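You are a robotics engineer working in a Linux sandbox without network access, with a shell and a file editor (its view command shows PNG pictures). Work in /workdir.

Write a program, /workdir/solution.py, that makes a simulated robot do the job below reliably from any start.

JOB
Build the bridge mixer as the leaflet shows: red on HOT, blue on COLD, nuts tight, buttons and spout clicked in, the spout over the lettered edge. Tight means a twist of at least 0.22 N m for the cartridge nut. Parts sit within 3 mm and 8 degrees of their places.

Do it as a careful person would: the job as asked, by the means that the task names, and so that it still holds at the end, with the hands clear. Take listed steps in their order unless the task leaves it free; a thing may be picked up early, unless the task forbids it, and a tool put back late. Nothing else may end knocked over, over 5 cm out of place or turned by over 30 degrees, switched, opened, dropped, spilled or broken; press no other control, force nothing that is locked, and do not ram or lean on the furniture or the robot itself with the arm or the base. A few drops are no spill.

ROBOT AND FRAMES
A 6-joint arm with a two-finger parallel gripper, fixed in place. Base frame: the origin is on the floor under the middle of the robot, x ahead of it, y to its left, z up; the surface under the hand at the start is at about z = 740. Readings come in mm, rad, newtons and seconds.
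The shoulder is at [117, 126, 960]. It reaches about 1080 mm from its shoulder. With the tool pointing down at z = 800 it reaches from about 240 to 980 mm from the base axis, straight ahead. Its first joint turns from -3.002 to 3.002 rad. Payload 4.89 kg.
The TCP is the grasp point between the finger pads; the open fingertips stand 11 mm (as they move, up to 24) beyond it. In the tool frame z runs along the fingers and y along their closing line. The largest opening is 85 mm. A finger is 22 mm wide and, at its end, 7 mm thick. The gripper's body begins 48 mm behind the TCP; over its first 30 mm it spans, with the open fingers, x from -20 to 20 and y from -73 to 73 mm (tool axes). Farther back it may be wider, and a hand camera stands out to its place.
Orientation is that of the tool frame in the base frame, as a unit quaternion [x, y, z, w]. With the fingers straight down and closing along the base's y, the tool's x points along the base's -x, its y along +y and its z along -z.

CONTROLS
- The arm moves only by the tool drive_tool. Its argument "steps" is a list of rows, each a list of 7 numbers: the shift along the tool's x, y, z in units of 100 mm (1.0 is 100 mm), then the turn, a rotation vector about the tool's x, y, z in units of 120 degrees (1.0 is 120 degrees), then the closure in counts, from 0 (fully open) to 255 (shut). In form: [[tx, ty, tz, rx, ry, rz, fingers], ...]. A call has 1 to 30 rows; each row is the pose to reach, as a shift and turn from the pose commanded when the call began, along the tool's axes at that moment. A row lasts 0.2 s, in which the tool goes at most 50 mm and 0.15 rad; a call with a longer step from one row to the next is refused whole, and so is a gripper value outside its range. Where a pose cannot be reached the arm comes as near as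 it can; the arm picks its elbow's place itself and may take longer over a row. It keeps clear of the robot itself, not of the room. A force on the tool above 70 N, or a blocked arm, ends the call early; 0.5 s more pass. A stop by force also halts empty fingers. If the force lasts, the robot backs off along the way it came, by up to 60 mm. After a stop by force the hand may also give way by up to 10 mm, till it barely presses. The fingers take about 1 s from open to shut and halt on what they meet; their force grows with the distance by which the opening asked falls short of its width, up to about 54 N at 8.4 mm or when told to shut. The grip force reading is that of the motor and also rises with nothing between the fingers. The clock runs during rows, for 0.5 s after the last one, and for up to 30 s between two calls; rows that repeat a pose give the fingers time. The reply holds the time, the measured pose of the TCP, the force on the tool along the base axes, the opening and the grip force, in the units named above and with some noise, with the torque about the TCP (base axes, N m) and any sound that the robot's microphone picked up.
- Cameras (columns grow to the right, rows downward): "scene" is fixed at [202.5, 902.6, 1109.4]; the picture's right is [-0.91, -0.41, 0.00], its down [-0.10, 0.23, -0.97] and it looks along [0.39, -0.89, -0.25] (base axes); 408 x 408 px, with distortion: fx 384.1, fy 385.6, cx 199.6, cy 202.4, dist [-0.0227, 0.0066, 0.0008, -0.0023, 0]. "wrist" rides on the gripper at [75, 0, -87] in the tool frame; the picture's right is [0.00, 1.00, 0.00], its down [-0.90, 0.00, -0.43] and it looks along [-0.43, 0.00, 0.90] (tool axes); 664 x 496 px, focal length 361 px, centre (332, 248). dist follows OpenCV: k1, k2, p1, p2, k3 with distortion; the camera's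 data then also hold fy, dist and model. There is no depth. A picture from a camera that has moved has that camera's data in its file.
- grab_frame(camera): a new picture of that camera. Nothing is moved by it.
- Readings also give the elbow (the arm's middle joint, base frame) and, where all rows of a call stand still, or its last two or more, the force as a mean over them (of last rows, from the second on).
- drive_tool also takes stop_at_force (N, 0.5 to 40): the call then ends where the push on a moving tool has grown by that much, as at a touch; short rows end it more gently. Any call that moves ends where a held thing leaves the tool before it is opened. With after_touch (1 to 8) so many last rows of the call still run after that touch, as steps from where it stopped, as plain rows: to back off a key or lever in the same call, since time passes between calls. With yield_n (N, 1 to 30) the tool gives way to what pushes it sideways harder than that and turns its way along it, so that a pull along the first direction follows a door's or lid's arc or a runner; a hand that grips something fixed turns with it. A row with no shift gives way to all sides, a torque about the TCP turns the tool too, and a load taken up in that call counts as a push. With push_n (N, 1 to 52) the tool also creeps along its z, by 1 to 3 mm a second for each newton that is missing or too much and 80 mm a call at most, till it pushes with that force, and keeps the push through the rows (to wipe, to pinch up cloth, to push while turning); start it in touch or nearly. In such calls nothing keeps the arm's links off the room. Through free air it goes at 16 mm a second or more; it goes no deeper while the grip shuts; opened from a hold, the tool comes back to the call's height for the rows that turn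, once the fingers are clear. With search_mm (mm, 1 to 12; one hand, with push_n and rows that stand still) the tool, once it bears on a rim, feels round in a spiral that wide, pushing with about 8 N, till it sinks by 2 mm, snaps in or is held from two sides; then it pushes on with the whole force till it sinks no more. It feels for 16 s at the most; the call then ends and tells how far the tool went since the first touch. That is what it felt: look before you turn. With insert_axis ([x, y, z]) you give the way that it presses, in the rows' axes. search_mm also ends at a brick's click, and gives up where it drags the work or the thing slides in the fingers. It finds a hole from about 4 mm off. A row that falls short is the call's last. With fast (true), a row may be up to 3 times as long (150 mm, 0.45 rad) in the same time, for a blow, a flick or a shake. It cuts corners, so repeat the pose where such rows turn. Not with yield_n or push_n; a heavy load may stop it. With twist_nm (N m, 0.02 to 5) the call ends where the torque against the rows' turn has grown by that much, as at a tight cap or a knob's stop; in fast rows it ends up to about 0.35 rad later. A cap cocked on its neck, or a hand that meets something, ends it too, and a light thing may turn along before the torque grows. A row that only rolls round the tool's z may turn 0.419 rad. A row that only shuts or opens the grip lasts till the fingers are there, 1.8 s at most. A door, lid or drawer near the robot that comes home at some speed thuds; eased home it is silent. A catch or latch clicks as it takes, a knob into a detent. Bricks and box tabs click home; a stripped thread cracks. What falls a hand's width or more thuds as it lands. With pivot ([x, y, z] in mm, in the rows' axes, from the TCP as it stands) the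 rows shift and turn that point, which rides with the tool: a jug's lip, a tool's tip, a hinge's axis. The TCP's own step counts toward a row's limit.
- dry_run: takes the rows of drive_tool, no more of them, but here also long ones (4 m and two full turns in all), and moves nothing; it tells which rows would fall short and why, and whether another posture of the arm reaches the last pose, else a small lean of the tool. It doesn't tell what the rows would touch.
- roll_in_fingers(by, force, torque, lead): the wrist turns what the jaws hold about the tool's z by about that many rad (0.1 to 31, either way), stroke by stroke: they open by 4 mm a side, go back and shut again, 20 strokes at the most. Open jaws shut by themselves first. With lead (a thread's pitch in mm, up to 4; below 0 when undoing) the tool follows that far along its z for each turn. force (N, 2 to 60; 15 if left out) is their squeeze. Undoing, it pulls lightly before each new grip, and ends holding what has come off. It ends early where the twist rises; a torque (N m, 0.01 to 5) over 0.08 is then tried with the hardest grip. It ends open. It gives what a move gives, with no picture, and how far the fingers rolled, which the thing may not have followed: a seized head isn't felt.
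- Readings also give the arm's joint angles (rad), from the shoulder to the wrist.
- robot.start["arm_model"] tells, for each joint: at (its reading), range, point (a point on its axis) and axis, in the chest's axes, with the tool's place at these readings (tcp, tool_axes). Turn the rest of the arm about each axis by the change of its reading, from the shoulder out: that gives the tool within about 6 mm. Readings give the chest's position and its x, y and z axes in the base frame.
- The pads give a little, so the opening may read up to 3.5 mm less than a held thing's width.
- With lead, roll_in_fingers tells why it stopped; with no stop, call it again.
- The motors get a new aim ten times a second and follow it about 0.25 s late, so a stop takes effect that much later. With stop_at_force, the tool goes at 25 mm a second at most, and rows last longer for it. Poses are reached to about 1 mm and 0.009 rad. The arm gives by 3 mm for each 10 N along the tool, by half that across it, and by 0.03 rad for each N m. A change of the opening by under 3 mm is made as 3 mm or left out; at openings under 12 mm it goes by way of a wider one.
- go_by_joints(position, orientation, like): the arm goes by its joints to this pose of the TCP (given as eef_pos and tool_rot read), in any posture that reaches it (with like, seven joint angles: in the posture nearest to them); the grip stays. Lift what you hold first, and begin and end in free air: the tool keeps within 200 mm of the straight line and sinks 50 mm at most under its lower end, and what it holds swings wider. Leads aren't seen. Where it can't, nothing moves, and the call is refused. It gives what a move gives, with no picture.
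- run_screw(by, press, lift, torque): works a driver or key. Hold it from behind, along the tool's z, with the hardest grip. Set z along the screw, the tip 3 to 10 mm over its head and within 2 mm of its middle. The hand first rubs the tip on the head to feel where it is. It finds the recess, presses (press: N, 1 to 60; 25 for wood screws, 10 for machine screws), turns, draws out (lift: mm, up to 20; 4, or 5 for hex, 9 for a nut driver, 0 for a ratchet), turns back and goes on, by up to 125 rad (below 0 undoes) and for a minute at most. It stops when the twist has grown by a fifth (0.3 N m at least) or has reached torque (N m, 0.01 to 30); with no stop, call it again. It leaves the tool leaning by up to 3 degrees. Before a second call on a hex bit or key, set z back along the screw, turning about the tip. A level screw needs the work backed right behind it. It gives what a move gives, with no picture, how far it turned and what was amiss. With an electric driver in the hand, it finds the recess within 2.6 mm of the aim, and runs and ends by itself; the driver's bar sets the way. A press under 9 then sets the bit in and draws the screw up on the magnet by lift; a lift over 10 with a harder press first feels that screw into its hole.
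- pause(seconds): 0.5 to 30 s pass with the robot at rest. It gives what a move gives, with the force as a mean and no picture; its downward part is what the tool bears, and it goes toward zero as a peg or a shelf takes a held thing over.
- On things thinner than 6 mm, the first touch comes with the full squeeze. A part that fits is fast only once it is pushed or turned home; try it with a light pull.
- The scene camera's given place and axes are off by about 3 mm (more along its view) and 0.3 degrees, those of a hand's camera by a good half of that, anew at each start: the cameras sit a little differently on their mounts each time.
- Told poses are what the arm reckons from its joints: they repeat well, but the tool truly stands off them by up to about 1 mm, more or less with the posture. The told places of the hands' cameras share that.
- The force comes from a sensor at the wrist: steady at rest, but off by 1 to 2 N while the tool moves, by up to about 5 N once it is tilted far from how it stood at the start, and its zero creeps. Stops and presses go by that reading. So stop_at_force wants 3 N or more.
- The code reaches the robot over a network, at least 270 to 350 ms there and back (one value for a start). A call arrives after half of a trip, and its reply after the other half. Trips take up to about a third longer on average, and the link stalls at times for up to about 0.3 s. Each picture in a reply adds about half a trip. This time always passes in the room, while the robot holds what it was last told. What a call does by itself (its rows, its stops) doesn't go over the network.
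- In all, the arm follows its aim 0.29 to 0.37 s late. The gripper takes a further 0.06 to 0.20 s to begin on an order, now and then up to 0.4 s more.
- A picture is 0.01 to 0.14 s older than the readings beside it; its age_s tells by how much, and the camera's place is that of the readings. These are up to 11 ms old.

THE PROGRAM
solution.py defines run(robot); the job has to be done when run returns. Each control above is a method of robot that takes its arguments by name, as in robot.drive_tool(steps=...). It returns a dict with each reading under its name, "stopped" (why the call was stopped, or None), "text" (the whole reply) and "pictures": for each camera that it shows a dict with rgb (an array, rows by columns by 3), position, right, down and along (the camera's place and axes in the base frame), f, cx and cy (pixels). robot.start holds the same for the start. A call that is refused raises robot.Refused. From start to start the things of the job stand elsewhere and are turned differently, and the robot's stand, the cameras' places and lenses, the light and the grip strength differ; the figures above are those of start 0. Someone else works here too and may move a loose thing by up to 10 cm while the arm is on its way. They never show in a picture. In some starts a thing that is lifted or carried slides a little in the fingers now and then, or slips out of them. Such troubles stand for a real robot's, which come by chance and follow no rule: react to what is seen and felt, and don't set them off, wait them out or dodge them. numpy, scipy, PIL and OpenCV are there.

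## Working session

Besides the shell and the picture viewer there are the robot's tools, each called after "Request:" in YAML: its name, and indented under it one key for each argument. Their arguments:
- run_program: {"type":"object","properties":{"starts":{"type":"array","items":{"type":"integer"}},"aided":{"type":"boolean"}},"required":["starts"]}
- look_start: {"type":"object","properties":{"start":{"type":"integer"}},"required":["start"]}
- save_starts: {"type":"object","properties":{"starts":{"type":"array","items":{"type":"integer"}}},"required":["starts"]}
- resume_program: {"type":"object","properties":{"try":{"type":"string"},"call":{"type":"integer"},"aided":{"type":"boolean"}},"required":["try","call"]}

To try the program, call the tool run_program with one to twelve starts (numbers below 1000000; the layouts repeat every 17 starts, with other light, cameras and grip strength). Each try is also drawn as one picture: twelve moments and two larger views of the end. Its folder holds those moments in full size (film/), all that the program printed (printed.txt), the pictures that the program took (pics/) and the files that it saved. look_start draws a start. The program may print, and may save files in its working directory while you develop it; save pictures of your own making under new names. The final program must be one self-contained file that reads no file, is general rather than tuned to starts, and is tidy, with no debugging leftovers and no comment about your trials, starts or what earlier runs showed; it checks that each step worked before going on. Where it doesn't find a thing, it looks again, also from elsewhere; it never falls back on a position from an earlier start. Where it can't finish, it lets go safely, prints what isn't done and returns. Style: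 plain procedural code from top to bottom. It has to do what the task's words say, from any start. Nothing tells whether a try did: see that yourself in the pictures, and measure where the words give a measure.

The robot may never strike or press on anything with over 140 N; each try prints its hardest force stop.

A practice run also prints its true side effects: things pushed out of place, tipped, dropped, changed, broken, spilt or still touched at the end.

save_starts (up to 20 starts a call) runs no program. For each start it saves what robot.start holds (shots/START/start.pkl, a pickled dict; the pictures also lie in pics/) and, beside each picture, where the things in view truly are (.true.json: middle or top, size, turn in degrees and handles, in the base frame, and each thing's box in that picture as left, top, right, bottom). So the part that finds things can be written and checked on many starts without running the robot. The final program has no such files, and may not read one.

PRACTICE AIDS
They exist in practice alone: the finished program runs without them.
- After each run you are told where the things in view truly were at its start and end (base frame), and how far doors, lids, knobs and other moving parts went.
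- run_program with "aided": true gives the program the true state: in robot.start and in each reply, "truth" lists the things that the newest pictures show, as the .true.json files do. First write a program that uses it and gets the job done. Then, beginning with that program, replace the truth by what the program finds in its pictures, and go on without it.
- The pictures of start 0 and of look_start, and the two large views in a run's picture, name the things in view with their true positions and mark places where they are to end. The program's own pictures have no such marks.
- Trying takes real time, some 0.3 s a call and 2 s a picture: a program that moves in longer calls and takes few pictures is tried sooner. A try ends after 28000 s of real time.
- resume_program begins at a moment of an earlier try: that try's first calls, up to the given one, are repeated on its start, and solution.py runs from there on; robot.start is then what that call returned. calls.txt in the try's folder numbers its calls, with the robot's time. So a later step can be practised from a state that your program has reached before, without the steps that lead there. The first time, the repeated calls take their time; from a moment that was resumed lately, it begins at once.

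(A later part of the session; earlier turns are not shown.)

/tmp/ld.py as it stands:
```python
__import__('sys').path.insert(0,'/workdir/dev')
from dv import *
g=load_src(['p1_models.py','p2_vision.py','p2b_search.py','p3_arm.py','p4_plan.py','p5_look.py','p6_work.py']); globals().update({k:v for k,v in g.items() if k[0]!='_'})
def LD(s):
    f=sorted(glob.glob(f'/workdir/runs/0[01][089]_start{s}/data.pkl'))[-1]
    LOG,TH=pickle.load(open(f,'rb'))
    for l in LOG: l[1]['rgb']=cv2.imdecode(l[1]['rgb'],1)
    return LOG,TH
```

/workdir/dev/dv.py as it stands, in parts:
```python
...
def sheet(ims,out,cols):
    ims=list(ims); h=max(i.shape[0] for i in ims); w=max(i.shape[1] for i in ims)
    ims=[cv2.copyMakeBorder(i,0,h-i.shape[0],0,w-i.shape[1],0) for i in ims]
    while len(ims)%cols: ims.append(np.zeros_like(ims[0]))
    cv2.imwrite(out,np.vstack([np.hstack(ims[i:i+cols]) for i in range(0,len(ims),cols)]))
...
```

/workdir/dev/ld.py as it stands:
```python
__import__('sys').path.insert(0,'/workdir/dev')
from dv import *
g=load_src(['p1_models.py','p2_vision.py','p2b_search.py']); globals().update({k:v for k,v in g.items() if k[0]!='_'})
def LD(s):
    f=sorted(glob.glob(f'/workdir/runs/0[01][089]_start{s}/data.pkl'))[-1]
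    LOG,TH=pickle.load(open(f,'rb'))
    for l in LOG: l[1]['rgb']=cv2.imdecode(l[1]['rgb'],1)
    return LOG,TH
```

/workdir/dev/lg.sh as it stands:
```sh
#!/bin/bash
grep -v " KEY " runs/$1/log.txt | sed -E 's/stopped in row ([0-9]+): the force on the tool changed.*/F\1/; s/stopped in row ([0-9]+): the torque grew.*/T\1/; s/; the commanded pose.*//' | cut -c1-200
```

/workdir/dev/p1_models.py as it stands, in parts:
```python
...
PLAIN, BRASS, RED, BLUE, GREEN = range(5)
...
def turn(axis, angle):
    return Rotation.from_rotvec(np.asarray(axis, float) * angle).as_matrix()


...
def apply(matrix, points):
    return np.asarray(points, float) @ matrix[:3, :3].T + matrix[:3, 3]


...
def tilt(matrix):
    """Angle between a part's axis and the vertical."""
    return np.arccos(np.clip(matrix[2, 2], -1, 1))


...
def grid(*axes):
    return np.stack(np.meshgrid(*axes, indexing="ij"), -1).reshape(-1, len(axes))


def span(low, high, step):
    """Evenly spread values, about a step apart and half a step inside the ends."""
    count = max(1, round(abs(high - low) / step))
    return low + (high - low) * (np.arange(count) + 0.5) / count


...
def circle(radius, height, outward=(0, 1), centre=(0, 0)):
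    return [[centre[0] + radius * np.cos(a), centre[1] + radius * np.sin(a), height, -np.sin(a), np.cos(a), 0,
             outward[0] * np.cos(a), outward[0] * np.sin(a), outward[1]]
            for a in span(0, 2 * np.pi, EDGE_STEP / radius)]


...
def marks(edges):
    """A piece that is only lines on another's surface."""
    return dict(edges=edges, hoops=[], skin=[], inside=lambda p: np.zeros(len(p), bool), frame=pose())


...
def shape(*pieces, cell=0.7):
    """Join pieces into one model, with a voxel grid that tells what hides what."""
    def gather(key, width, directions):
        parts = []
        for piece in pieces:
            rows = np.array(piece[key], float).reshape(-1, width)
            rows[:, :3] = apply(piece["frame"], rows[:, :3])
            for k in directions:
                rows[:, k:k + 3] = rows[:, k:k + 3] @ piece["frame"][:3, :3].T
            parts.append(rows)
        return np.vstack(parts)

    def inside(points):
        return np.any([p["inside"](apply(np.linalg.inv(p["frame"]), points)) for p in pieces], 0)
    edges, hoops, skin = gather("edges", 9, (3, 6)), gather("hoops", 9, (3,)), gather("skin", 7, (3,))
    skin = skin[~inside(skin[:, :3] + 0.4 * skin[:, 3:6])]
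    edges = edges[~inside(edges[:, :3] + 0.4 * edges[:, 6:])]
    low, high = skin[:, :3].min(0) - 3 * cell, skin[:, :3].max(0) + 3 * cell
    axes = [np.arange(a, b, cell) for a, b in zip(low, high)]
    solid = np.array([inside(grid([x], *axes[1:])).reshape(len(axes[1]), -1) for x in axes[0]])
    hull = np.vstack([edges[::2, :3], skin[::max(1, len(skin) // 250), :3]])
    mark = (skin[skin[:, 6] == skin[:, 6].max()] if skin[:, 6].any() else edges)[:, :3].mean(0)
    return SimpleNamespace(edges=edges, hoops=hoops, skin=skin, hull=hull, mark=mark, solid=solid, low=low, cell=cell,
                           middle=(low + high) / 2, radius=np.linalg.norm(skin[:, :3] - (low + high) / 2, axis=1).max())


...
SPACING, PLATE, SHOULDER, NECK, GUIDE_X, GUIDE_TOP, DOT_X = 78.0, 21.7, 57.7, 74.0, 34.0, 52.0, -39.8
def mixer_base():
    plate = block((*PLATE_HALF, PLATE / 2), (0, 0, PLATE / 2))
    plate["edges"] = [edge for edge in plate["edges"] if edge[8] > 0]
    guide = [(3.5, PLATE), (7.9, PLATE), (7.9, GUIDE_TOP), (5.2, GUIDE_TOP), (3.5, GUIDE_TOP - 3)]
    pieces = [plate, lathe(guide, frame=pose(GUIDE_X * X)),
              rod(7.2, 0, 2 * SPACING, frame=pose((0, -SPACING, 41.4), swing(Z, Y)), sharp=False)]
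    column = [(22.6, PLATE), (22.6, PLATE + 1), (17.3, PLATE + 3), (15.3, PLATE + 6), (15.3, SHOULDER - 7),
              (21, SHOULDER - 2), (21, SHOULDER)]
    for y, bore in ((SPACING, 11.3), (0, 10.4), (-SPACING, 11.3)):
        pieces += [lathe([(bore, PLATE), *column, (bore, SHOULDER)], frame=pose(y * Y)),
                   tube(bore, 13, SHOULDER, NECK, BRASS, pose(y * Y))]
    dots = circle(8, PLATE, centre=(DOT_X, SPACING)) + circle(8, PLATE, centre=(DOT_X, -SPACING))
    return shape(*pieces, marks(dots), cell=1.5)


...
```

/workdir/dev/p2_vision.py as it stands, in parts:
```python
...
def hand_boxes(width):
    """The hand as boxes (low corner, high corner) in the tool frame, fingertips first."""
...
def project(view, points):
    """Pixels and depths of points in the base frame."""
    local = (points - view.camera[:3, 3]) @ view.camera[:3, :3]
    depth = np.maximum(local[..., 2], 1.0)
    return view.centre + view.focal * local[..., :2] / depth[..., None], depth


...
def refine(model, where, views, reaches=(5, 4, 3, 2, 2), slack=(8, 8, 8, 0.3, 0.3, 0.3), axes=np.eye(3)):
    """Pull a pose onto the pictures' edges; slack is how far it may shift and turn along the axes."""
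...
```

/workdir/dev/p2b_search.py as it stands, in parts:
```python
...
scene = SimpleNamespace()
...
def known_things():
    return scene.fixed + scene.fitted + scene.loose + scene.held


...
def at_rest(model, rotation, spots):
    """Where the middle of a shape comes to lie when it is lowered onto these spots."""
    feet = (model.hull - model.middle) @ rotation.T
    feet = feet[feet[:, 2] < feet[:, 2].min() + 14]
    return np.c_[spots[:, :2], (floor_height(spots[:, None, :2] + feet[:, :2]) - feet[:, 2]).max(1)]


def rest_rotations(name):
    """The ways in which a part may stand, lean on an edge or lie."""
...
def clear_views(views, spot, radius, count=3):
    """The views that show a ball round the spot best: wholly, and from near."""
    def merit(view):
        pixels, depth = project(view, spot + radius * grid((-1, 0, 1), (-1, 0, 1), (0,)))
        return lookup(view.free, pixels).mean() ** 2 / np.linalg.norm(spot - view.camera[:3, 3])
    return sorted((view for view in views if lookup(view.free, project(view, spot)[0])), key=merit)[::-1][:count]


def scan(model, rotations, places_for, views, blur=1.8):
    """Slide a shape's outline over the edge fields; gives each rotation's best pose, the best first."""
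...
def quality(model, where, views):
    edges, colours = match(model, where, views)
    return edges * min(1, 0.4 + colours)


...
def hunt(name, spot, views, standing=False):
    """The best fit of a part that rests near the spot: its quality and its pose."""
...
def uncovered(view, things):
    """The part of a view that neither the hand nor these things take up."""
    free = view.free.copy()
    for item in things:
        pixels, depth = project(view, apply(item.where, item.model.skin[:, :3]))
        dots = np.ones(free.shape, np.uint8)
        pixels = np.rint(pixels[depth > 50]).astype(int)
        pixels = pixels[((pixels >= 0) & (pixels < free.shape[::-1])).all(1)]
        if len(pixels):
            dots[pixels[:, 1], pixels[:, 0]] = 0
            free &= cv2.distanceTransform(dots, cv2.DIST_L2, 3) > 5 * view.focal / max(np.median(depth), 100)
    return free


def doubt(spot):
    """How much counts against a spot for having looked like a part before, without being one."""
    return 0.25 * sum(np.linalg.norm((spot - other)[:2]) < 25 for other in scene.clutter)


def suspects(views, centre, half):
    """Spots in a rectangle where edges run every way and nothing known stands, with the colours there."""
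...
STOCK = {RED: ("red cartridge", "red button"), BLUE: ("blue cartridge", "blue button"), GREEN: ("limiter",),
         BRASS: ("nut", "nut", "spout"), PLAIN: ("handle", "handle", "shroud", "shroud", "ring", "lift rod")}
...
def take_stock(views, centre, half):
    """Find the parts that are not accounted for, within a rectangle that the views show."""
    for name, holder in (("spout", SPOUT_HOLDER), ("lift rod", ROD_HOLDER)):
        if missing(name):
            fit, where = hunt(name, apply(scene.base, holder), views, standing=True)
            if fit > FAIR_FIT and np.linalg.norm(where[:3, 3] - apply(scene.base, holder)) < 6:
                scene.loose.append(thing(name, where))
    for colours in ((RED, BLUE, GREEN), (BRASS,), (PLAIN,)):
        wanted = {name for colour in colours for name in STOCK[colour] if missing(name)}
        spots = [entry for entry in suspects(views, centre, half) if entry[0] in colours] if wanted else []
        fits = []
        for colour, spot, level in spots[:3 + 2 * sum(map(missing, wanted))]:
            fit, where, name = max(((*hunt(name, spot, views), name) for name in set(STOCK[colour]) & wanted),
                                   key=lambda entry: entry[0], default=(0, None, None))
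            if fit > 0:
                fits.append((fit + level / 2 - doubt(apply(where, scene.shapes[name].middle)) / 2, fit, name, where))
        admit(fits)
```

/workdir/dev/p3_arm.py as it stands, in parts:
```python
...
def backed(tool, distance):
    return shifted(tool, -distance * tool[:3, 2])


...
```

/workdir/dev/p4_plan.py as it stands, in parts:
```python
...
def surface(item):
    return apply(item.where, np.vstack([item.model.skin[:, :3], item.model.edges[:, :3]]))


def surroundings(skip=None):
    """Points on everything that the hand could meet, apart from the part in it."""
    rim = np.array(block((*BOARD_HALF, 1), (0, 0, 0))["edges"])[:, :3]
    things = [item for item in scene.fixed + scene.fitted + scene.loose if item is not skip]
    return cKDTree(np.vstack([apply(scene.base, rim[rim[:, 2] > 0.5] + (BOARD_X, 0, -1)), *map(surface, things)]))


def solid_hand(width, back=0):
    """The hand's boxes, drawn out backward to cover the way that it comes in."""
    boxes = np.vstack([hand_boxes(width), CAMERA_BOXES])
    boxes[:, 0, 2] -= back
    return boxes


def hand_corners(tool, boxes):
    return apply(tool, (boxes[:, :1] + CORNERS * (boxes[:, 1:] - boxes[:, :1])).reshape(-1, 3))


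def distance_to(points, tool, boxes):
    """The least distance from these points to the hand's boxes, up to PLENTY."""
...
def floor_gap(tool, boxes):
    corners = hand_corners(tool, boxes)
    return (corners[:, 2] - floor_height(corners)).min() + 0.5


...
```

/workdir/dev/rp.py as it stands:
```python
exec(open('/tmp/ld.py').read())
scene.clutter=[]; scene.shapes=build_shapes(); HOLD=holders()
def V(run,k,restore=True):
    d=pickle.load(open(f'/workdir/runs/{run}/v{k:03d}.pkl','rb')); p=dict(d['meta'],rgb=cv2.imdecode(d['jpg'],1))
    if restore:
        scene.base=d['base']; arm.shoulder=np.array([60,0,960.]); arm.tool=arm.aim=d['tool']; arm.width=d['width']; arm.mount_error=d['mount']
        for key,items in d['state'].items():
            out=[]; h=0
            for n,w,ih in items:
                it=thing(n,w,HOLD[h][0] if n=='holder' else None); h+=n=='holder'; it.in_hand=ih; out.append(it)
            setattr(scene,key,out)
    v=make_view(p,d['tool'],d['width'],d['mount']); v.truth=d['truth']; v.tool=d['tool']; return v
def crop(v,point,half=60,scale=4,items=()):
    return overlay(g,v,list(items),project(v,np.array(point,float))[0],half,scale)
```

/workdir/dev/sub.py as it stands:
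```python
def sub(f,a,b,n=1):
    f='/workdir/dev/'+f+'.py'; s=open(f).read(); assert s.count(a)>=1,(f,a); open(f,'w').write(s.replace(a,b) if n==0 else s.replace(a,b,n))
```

View /tmp/a.png

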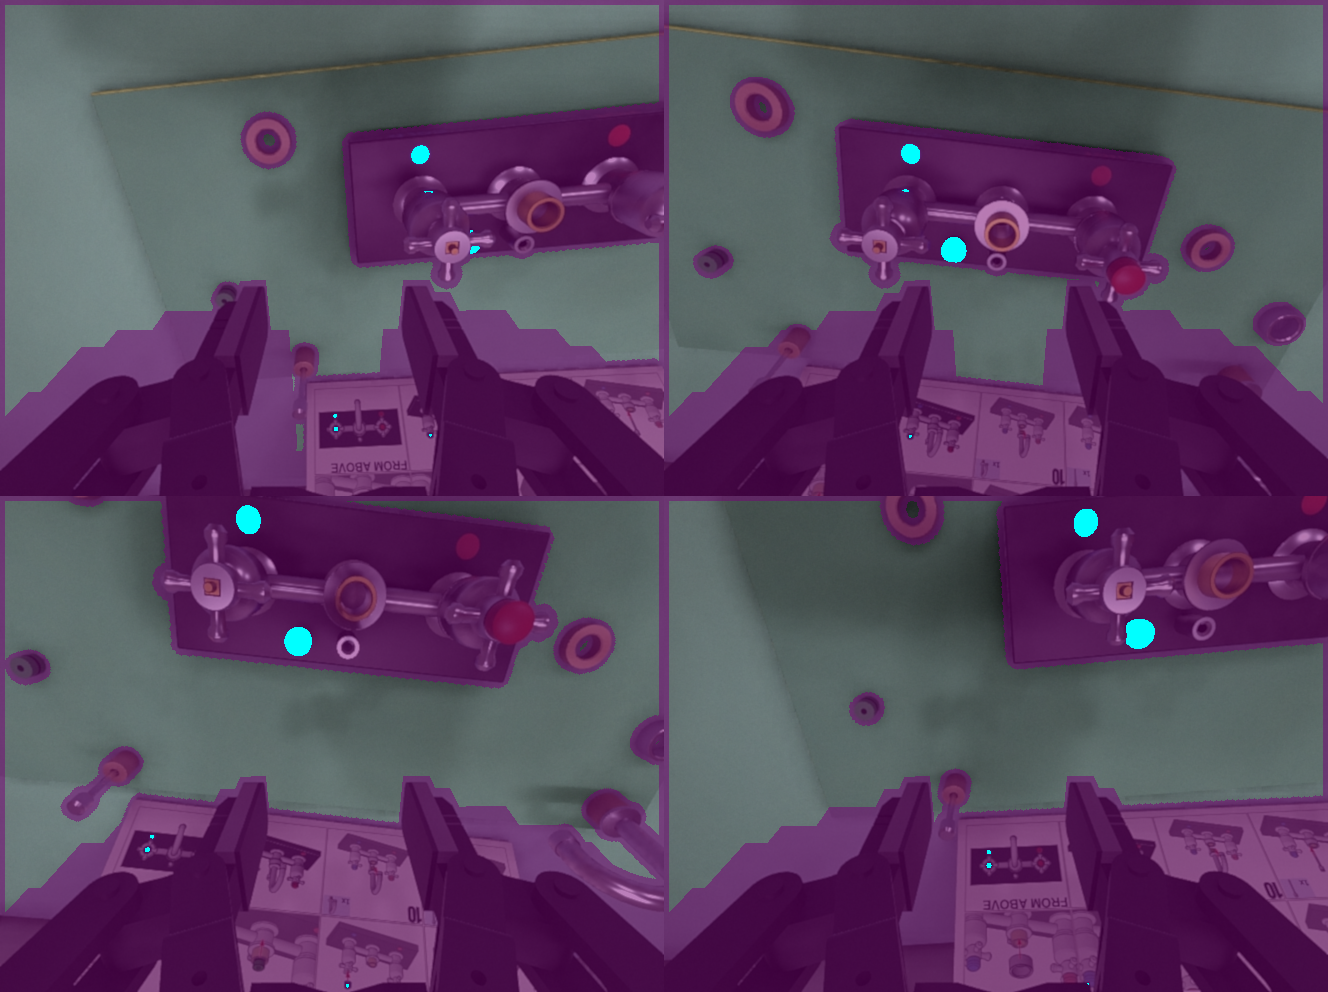

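View /tmp/b.png

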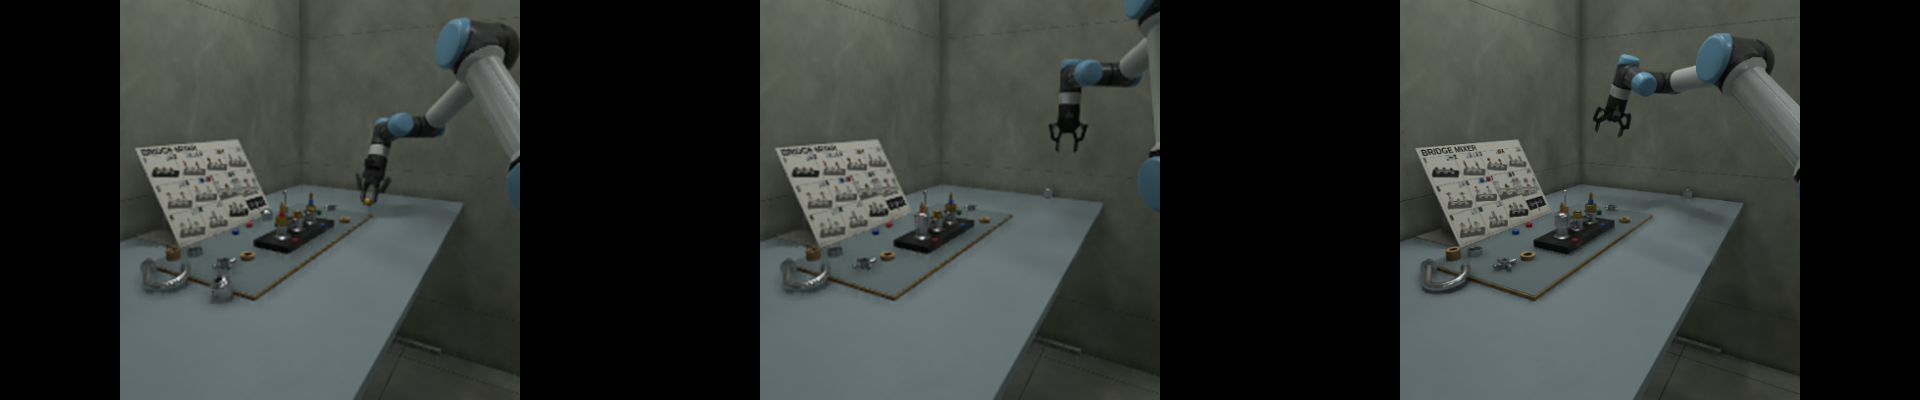

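```bash
cd /workdir && export OMP_NUM_THREADS=1 OPENBLAS_NUM_THREADS=1 && bash dev/lg.sh 013_start7 | grep -E " in " | head -5; python3 - <<'E'
exec(open('dev/rp.py').read())
vs=[V('013_start5',k) for k in range(9,24)]
scene.loose=[]
s=suspects(vs,apply(scene.base,(40,10,0)),(300,530))
for e in s:
    if e[0] in (RED,): print(e[0],e[1].round(),round(e[2],3), [ (n,round(hunt(n,e[1],vs)[0],2)) for n in STOCK[RED]])
ims=[crop(v,(595,-242,753),60,3) for v in clear_views(vs,np.array([595,-242,753.]),40)]
for v in clear_views(vs,np.array([595,-242,753.]),40)[:1]:
    v2=SimpleNamespace(**vars(v)); v2.rgb=v.rgb.copy(); v2.rgb[v.colours==RED]=(255,0,0); v2.rgb[v.colours==BRASS]=(255,255,0); ims.append(crop(v2,(595,-242,753),60,3))
for k in (177,178,185,186):
    v=V('013_start5',k); t=[t for t in v.truth if 'shroud' in t['name'] and t['centre'][2]<800]; print(k,t)
    ims.append(crop(v,t[0]['centre'] if t else (538,-230,760),90,2))
for k in (34,37,40):
    v=V('013_start7',k); ims.append(crop(v,(619,1,753),180,1))
sheet(ims,'/tmp/a.png',4)
E
```

```text
 137 p26 in (0.4 0.2 -0.1) None
 182 p34 in (-0.1 -0.5 3.3) F5
 201 p37 in (0.4 -0.3 3.3) F5
 220 p40 in (0.4 -0.1 0.7) None
 253 p44 in (0.3 -0.3 0.0) None
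2 [ 617. -237.  751.] 0.485 [('red cartridge', np.float64(0.38)), ('red button', np.float64(0.39))]
2 [902. 123. 763.] 0.438 [('red cartridge', np.float64(0.27)), ('red button', np.float64(0.7))]
177 [{'name': 'tap shroud', 'centre': [797.0, -277.0, 760.0], 'size': [42.0, 42.0, 34.0], 'yaw': 84.0, 'tilt': 136, 'foot_top_z': [729.0, 791.0]}]
178 [{'name': 'tap shroud', 'centre': [797.0, -277.0, 760.0], 'size': [42.0, 42.0, 34.0], 'yaw': 84.0, 'tilt': 136, 'foot_top_z': [729.0, 791.0]}]
185 [{'name': 'tap shroud', 'centre': [532.0, -176.0, 760.0], 'size': [42.0, 42.0, 34.0], 'yaw': 2.0, 'tilt': 90, 'foot_top_z': [735.0, 786.0]}]
186 [{'name': 'tap shroud', 'centre': [532.0, -176.0, 760.0], 'size': [42.0, 42.0, 34.0], 'yaw': 2.0, 'tilt': 90, 'foot_top_z': [735.0, 786.0]}]
```

View /tmp/a.png

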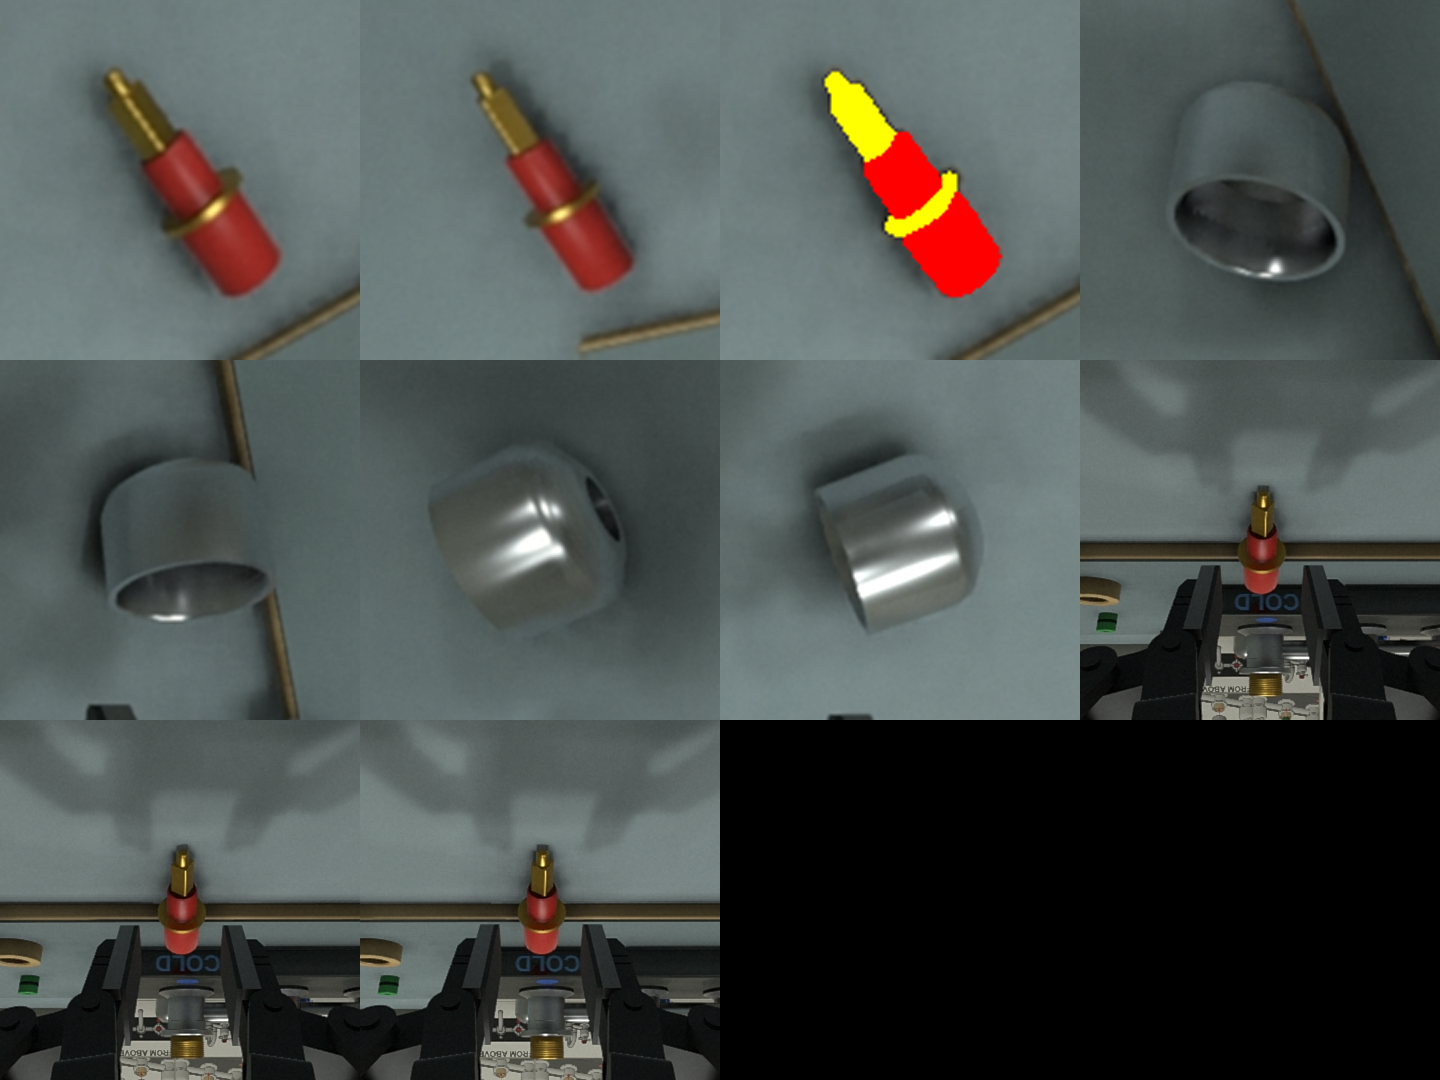

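```bash
cd /workdir && export OMP_NUM_THREADS=1 OPENBLAS_NUM_THREADS=1 && grep -n -E "^ *[0-9]+" runs/013_start7/calls.txt | sed -n '84,100p' | cut -c1-260; python3 - <<'E'
exec(open('dev/rp.py').read())
v=V('013_start7',34); it=[i for i in scene.loose if i.name=='red cartridge'][0]
print([t for t in v.truth if 'board' in t['name'] or 'red cart' in t['name']])
tool=backed(v.tool,-45); ob=surroundings(it)
for w in (30.6,14.6):
  for d in (0,3):
    T=backed(tool,d); print(w,d,floor_gap(T,solid_hand(w)),distance_to(ob.data,T,solid_hand(w)),distance_to(surface(it),T,solid_hand(w)))
print(tool.round(2), hand_corners(tool,hand_boxes(30.6)[:1]).round(1), scene.base[:3,3])
E
```

```text
84:84 201.4 s drive_tool
85:85 202.6 s drive_tool
86:86 203.9 s drive_tool
87:87 207.3 s drive_tool
88:88 207.7 s grab_frame
89:89 210.8 s drive_tool
90:90 211.2 s grab_frame
91:91 216.1 s drive_tool
92:92 216.5 s grab_frame
93:93 220.3 s drive_tool
94:94 222.3 s drive_tool
95:95 224.8 s drive_tool
96:96 231.8 s drive_tool
97:97 232.1 s grab_frame
98:98 235.2 s drive_tool
99:99 236.7 s drive_tool
100:100 238.1 s drive_tool
[{'name': 'red cartridge', 'centre': [619.0, 2.0, 753.0], 'size': [25.0, 25.0, 70.0], 'yaw': 64.0, 'tilt': 106, 'foot_top_z': [727.0, 779.0]}, {'name': 'mixer board', 'centre': [810.0, 85.0, 758.0], 'size': [680.0, 320.0, 37.0], 'yaw': -90.0, 'tilt': 0, 'foot_top_z': [740.0, 777.0]}]
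30.6 0 4.133006603792637 20.0 4.864233
30.6 3 6.392642118408617 20.0 6.418461
14.6 0 3.5302607607756045 20.0 0.0
14.6 3 5.789896275391584 20.0 0.0010662079
[[-7.5000e-01 -1.0000e-02  6.6000e-01  5.9761e+02]
 [-1.0000e-02  1.0000e+00  1.0000e-02  1.5400e+00]
 [-6.6000e-01  0.0000e+00 -7.5000e-01  7.6951e+02]
 [ 0.0000e+00  0.0000e+00  0.0000e+00  1.0000e+00]] [[596.3  16.8 787.6]
 [621.3  17.1 758.9]
 [596.2  24.3 787.6]
 [621.2  24.6 759. ]
 [579.7  16.7 773.1]
 [604.7  16.9 744.5]
 [579.7  24.2 773.1]
 [604.7  24.4 744.5]] [760.74662727  84.26165385 752.79310125]
```

```bash
cd /workdir && sed -n '68,80p' runs/013_start7/calls.txt; cat > solution.py <<'E'
def run(robot):
    g=164
    def d(z,**k):
        r=robot.drive_tool(steps=[[0,0,z/100,0,0,0,g]]*3,**k)
        print(z,r['eef_pos'],r['contact_force'],r['torque'],r['grip_width'],r['stopped'])
    d(0); d(30)
    for i in range(11): d(1.5)
    robot.grab_frame(camera='scene'); robot.grab_frame(camera='wrist')
E
```

```text
68 164.4 s grab_frame
69 169.0 s drive_tool
70 169.3 s grab_frame
71 172.4 s drive_tool
72 172.8 s grab_frame
73 177.9 s drive_tool
74 178.2 s grab_frame
75 182.3 s drive_tool
76 183.5 s drive_tool
77 184.8 s drive_tool
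78 188.2 s drive_tool
79 188.6 s grab_frame
80 191.7 s drive_tool
```

Request:
resume_program:
  try: "013_start7"
  call: 74

```text
start 7: the program ran to its end; ended at 201 s after 15 calls; force stops 0; side effects: none; picture: runs/014_start7/film.png
truly, at the start (base frame, mm): red cartridge middle [603.0, -209.0, 775.0], turned 143.0 degrees; tap shroud middle [720.0, 440.0, 764.0], turned 159.0 degrees; cross handle middle [794.0, 351.0, 761.0], turned 160.0 degrees; blue cartridge middle [863.0, 131.0, 787.0], turned -48.0 degrees; tap shroud middle [940.0, -9.0, 769.0], turned -32.0 degrees; cross handle middle [803.0, -224.0, 761.0], turned -106.0 degrees; flow limiter middle [814.0, -148.0, 760.0], turned -172.0 degrees; spout ring middle [911.0, 332.0, 760.0], turned 1.0 degrees; lift rod middle [935.0, -115.0, 793.0], turned -90.0 degrees; cartridge nut middle [668.0, 245.0, 760.0], turned -137.0 degrees; red button middle [940.0, 83.0, 758.0], turned 83.0 degrees; cartridge nut middle [675.0, -263.0, 757.0], turned -115.0 degrees; blue button middle [930.0, 158.0, 758.0], turned -132.0 degrees; swan-neck spout middle [880.0, 446.0, 758.0], turned 91.0 degrees
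truly, at the end (base frame, mm): red cartridge middle [619.0, 2.0, 753.0], turned 64.0 degrees; tap shroud middle [720.0, 440.0, 764.0], turned 159.0 degrees; cross handle middle [794.0, 351.0, 761.0], turned 160.0 degrees; blue cartridge middle [863.0, 131.0, 787.0], turned -48.0 degrees; tap shroud middle [940.0, -9.0, 769.0], turned -32.0 degrees; cross handle middle [803.0, -224.0, 761.0], turned -106.0 degrees; flow limiter middle [814.0, -148.0, 760.0], turned -172.0 degrees; spout ring middle [911.0, 332.0, 760.0], turned 1.0 degrees; lift rod middle [935.0, -115.0, 793.0], turned -90.0 degrees; cartridge nut middle [668.0, 245.0, 760.0], turned -137.0 degrees; red button middle [940.0, 83.0, 758.0], turned 83.0 degrees; cartridge nut middle [675.0, -263.0, 757.0], turned -115.0 degrees; blue button middle [930.0, 158.0, 758.0], turned -132.0 degrees; swan-neck spout middle [880.0, 446.0, 758.0], turned 91.0 degrees; mixer base middle [760.0, 85.0, 789.0], turned -90.0 degrees; mixer board middle [810.0, 85.0, 758.0], turned -90.0 degrees
0 [568.0, 1.0, 803.4] [1.1, 0.7, 0.4] [-0.14, 0.18, -0.07] 30.7 None
30 [588.1, 1.7, 780.8] [0.9, 0.5, 0.6] [-0.11, 0.16, -0.03] 30.7 None
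1.5 [588.3, 0.7, 779.5] [1.0, 0.6, 0.1] [-0.13, 0.13, -0.05] 30.7 None
1.5 [589.3, 1.3, 778.6] [0.9, 0.7, 0.2] [-0.13, 0.13, -0.06] 30.7 None
1.5 [590.6, 0.8, 777.8] [1.2, 0.4, 0.4] [-0.12, 0.19, -0.04] 30.7 None
1.5 [591.5, 1.5, 776.7] [0.9, 0.7, 0.2] [-0.15, 0.14, -0.06] 30.7 None
1.5 [592.8, 1.2, 775.1] [0.8, 0.7, 0.2] [-0.14, 0.13, -0.06] 30.7 None
1.5 [593.6, 1.6, 774.1] [1.1, 0.2, 0.2] [-0.09, 0.16, 0.0] 30.7 None
1.5 [595.1, 1.3, 773.1] [1.2, 0.6, 0.2] [-0.14, 0.18, -0.04] 30.7 None
1.5 [595.2, 1.3, 772.1] [1.3, 0.6, 0.6] [-0.13, 0.22, -0.04] 30.7 None
1.5 [596.5, 2.1, 770.1] [1.2, 0.5, 0.4] [-0.13, 0.19, -0.03] 30.7 None
1.5 [598.1, 1.6, 769.1] [1.1, 0.6, 0.2] [-0.12, 0.16, -0.04] 30.4 None
1.5 [597.7, 1.6, 768.2] [1.0, 0.4, 0.5] [-0.11, 0.17, -0.02] 30.4 None
```

```bash
cd /workdir && grep -h " in (" runs/013_start7/log.txt | sed -n '2,3p'; for r in runs/012_* runs/013_*; do grep -H " in (" $r/log.txt | grep -v None | cut -c1-220; done
```

```text
 182 p34 in (-0.1 -0.5 3.3) stopped in row 5: the force on the tool changed by as much as was asked; the commanded pose now lies on the row's line, as far along as the tool got
 201 p37 in (0.4 -0.3 3.3) stopped in row 5: the force on the tool changed by as much as was asked; the commanded pose now lies on the row's line, as far along as the tool got
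runs/013_start5/log.txt: 254 p50 in (0.1 1.2 0.9) stopped in row 5: the force on the tool changed by as much as was asked; the commanded pose now lies on the row's line, as far along as the tool got
runs/013_start7/log.txt: 182 p34 in (-0.1 -0.5 3.3) stopped in row 5: the force on the tool changed by as much as was asked; the commanded pose now lies on the row's line, as far along as the tool got
runs/013_start7/log.txt: 201 p37 in (0.4 -0.3 3.3) stopped in row 5: the force on the tool changed by as much as was asked; the commanded pose now lies on the row's line, as far along as the tool got
```

```bash
cd /workdir && export OMP_NUM_THREADS=1 OPENBLAS_NUM_THREADS=1 && python3 - <<'E'
exec(open('dev/sub.py').read())
# plate left free
sub('p1_models','''    return SimpleNamespace(edges=edges, hoops=hoops, skin=skin, hull=hull, mark=mark, solid=solid, low=low, cell=cell,
''','''    return SimpleNamespace(edges=edges, hoops=hoops, skin=skin, hull=hull, mark=mark, solid=solid, low=low, cell=cell, cover=skin[:, :3],
''')
sub('p1_models','''    dots = circle(8, PLATE, centre=(DOT_X, SPACING)) + circle(8, PLATE, centre=(DOT_X, -SPACING))
    return shape(*pieces, marks(dots), cell=1.5)
''','''    dots = np.array([(DOT_X, SPACING, PLATE), (DOT_X, -SPACING, PLATE)])
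    model = shape(*pieces, *(marks(circle(8, PLATE, centre=dot)) for dot in dots), cell=1.5)
    model.cover = np.vstack([model.cover[abs(model.cover[:, 2] - PLATE) > 0.01], model.edges[:, :3], dots])
    return model
''')
sub('p2b_search','''        pixels, depth = project(view, apply(item.where, item.model.skin[:, :3]))''','''        pixels, depth = project(view, apply(item.where, item.model.cover))''')
sub('p2b_search','''    """The part of a view that neither the hand nor these things take up."""''','''    """The part of a view that neither the hand nor these things take up. The bare top of the mixer's plate counts as free."""''')
sub('p2b_search','''            fit, where, name = max(((*hunt(name, spot, views), name) for name in set(STOCK[colour]) & wanted),
                                   key=lambda entry: entry[0], default=(0, None, None))
            if fit > 0:
                fits.append((fit + level / 2 - doubt(apply(where, scene.shapes[name].middle)) / 2, fit, name, where))
''','''            for name in sorted(wanted & set(STOCK[colour])):
                fit, where = hunt(name, spot, views)
                if fit > 0:
                    fits.append((fit + level / 2 - doubt(apply(where, scene.shapes[name].middle)) / 2, fit, name, where))
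''')
E
python3 - <<'E'
exec(open('dev/rp.py').read())
vs=[V('013_start5',k) for k in (273,274,275,276)]
s=suspects(vs,np.array([790,40,752.]),(160,170))
for e in s[:12]: print(e[0],e[1].round(),round(e[2],3))
ims=[]
for v in vs[1:3]:
    im=v.rgb[...,::-1].copy(); fr=uncovered(v,known_things()); im[~fr]=im[~fr]//2+[60,0,60]; ims.append(im)
sheet(ims,'/tmp/a.png',2)
m=scene.shapes['shroud']
for ks,c in (((177,178),(797,-277,760)),((185,186),(532,-176,760)),((221,222),(532,-176,760)),((187,188,189,190),(532,-176,760))):
    vs=[V('013_start5',k) for k in ks]; scene.loose=[i for i in scene.loose if i.name!='shroud']
    vs=clear_views(vs,np.array(c,float),m.radius)
    spots=np.array(c[:2])+(4,-3)+grid(*[span(-16,16,2.6)]*2)
    pf=lambda r: at_rest(m,r,spots+(r@(m.middle-m.mark))[:2])
    rots=rest_rotations('shroud')+[turn(Z,w)@turn(Y,np.radians(a)) for a in (135,160) for w in span(0,6.28,0.4)]
    for blur in (1.8,1.0):
        gs=scan(m,rots,pf,vs,blur)
        print(ks,blur,[ (round(np.degrees(tilt(w))), round(np.linalg.norm(apply(w,m.middle)-c)), round(quality(m,refine(m,w,vs,(6,4,3,2,2)),vs),2).item()) for w in gs[:22]])
E
```

```text
(177, 178) 1.8 [(135, 1, 0.55), (32, 5, 0.3), (90, 4, 0.21), (18, 2, 0.22), (32, 5, 0.17), (90, 4, 0.2), (32, 8, 0.26), (32, 7, 0.22), (32, 4, 0.17), (18, 3, 0.21), (90, 3, 0.2), (90, 4, 0.31), (18, 4, 0.2), (32, 4, 0.22), (18, 5, 0.22), (32, 5, 0.18), (90, 2, 0.26), (90, 4, 0.19), (135, 3, 0.54), (90, 4, 0.17), (90, 5, 0.21), (18, 6, 0.17)]
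(177, 178) 1.0 [(135, 1, 0.55), (32, 5, 0.17), (90, 4, 0.21), (18, 2, 0.22), (32, 5, 0.19), (32, 7, 0.34), (32, 4, 0.17), (18, 5, 0.22), (32, 8, 0.26), (90, 4, 0.2), (90, 3, 0.2), (18, 3, 0.21), (90, 4, 0.31), (90, 2, 0.26), (32, 4, 0.22), (18, 6, 0.17), (18, 4, 0.2), (90, 4, 0.17), (135, 3, 0.54), (32, 5, 0.18), (90, 6, 0.2), (90, 5, 0.21)]
(185, 186) 1.8 [(18, 6, 0.26), (90, 5, 0.14), (90, 11, 0.21), (18, 2, 0.21), (0, 5, 0.21), (32, 5, 0.22), (90, 14, 0.16), (135, 6, 0.19), (32, 4, 0.21), (90, 2, 0.18), (32, 5, 0.16), (18, 3, 0.2), (32, 6, 0.23), (18, 3, 0.19), (90, 7, 0.2), (135, 3, 0.18), (90, 1, 0.44), (90, 6, 0.17), (32, 8, 0.19), (135, 7, 0.18), (32, 6, 0.23), (90, 1, 0.2)]
(185, 186) 1.0 [(18, 6, 0.26), (90, 5, 0.14), (0, 5, 0.21), (18, 2, 0.21), (90, 10, 0.25), (90, 1, 0.44), (32, 5, 0.22), (90, 14, 0.16), (32, 4, 0.21), (135, 6, 0.19), (18, 3, 0.2), (90, 2, 0.18), (18, 4, 0.21), (32, 6, 0.2), (32, 5, 0.16), (90, 7, 0.2), (135, 7, 0.18), (32, 6, 0.23), (32, 8, 0.19), (90, 10, 0.2), (160, 6, 0.18), (135, 6, 0.14)]
(221, 222) 1.8 [(18, 6, 0.21), (18, 2, 0.18), (0, 5, 0.2), (32, 6, 0.16), (32, 7, 0.17), (32, 4, 0.2), (18, 3, 0.2), (90, 7, 0.2), (90, 11, 0.27), (18, 5, 0.21), (90, 1, 0.46), (90, 4, 0.18), (90, 14, 0.15), (32, 6, 0.15), (90, 5, 0.16), (90, 7, 0.19), (135, 7, 0.17), (135, 2, 0.18), (135, 6, 0.16), (32, 8, 0.22), (135, 9, 0.17), (160, 4, 0.18)]
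(221, 222) 1.0 [(18, 2, 0.18), (90, 1, 0.46), (18, 6, 0.21), (32, 4, 0.2), (0, 5, 0.22), (32, 6, 0.16), (32, 7, 0.17), (90, 3, 0.19), (18, 3, 0.2), (90, 10, 0.24), (135, 7, 0.17), (90, 14, 0.15), (90, 3, 0.17), (18, 6, 0.19), (32, 6, 0.15), (90, 7, 0.19), (135, 8, 0.18), (90, 2, 0.2), (135, 9, 0.17), (135, 2, 0.18), (32, 6, 0.17), (18, 5, 0.16)]
(187, 188, 189, 190) 1.8 [(90, 10, 0.27), (18, 2, 0.24), (90, 7, 0.27), (32, 7, 0.21), (90, 5, 0.19), (32, 6, 0.2), (135, 8, 0.17), (90, 10, 0.17), (90, 9, 0.19), (0, 5, 0.26), (18, 3, 0.24), (135, 12, 0.23), (90, 1, 0.28), (32, 4, 0.25), (18, 7, 0.25), (160, 5, 0.21), (135, 9, 0.2), (160, 7, 0.22), (90, 1, 0.41), (160, 5, 0.21), (135, 7, 0.25), (135, 10, 0.2)]
(187, 188, 189, 190) 1.0 [(90, 10, 0.27), (18, 2, 0.24), (90, 4, 0.3), (90, 5, 0.19), (32, 7, 0.21), (32, 6, 0.2), (90, 1, 0.41), (135, 8, 0.17), (18, 3, 0.24), (90, 12, 0.19), (0, 5, 0.26), (135, 12, 0.23), (18, 9, 0.24), (90, 9, 0.19), (32, 4, 0.25), (160, 5, 0.21), (90, 1, 0.28), (160, 7, 0.22), (18, 4, 0.22), (135, 7, 0.25), (160, 5, 0.21), (135, 9, 0.2)]
```

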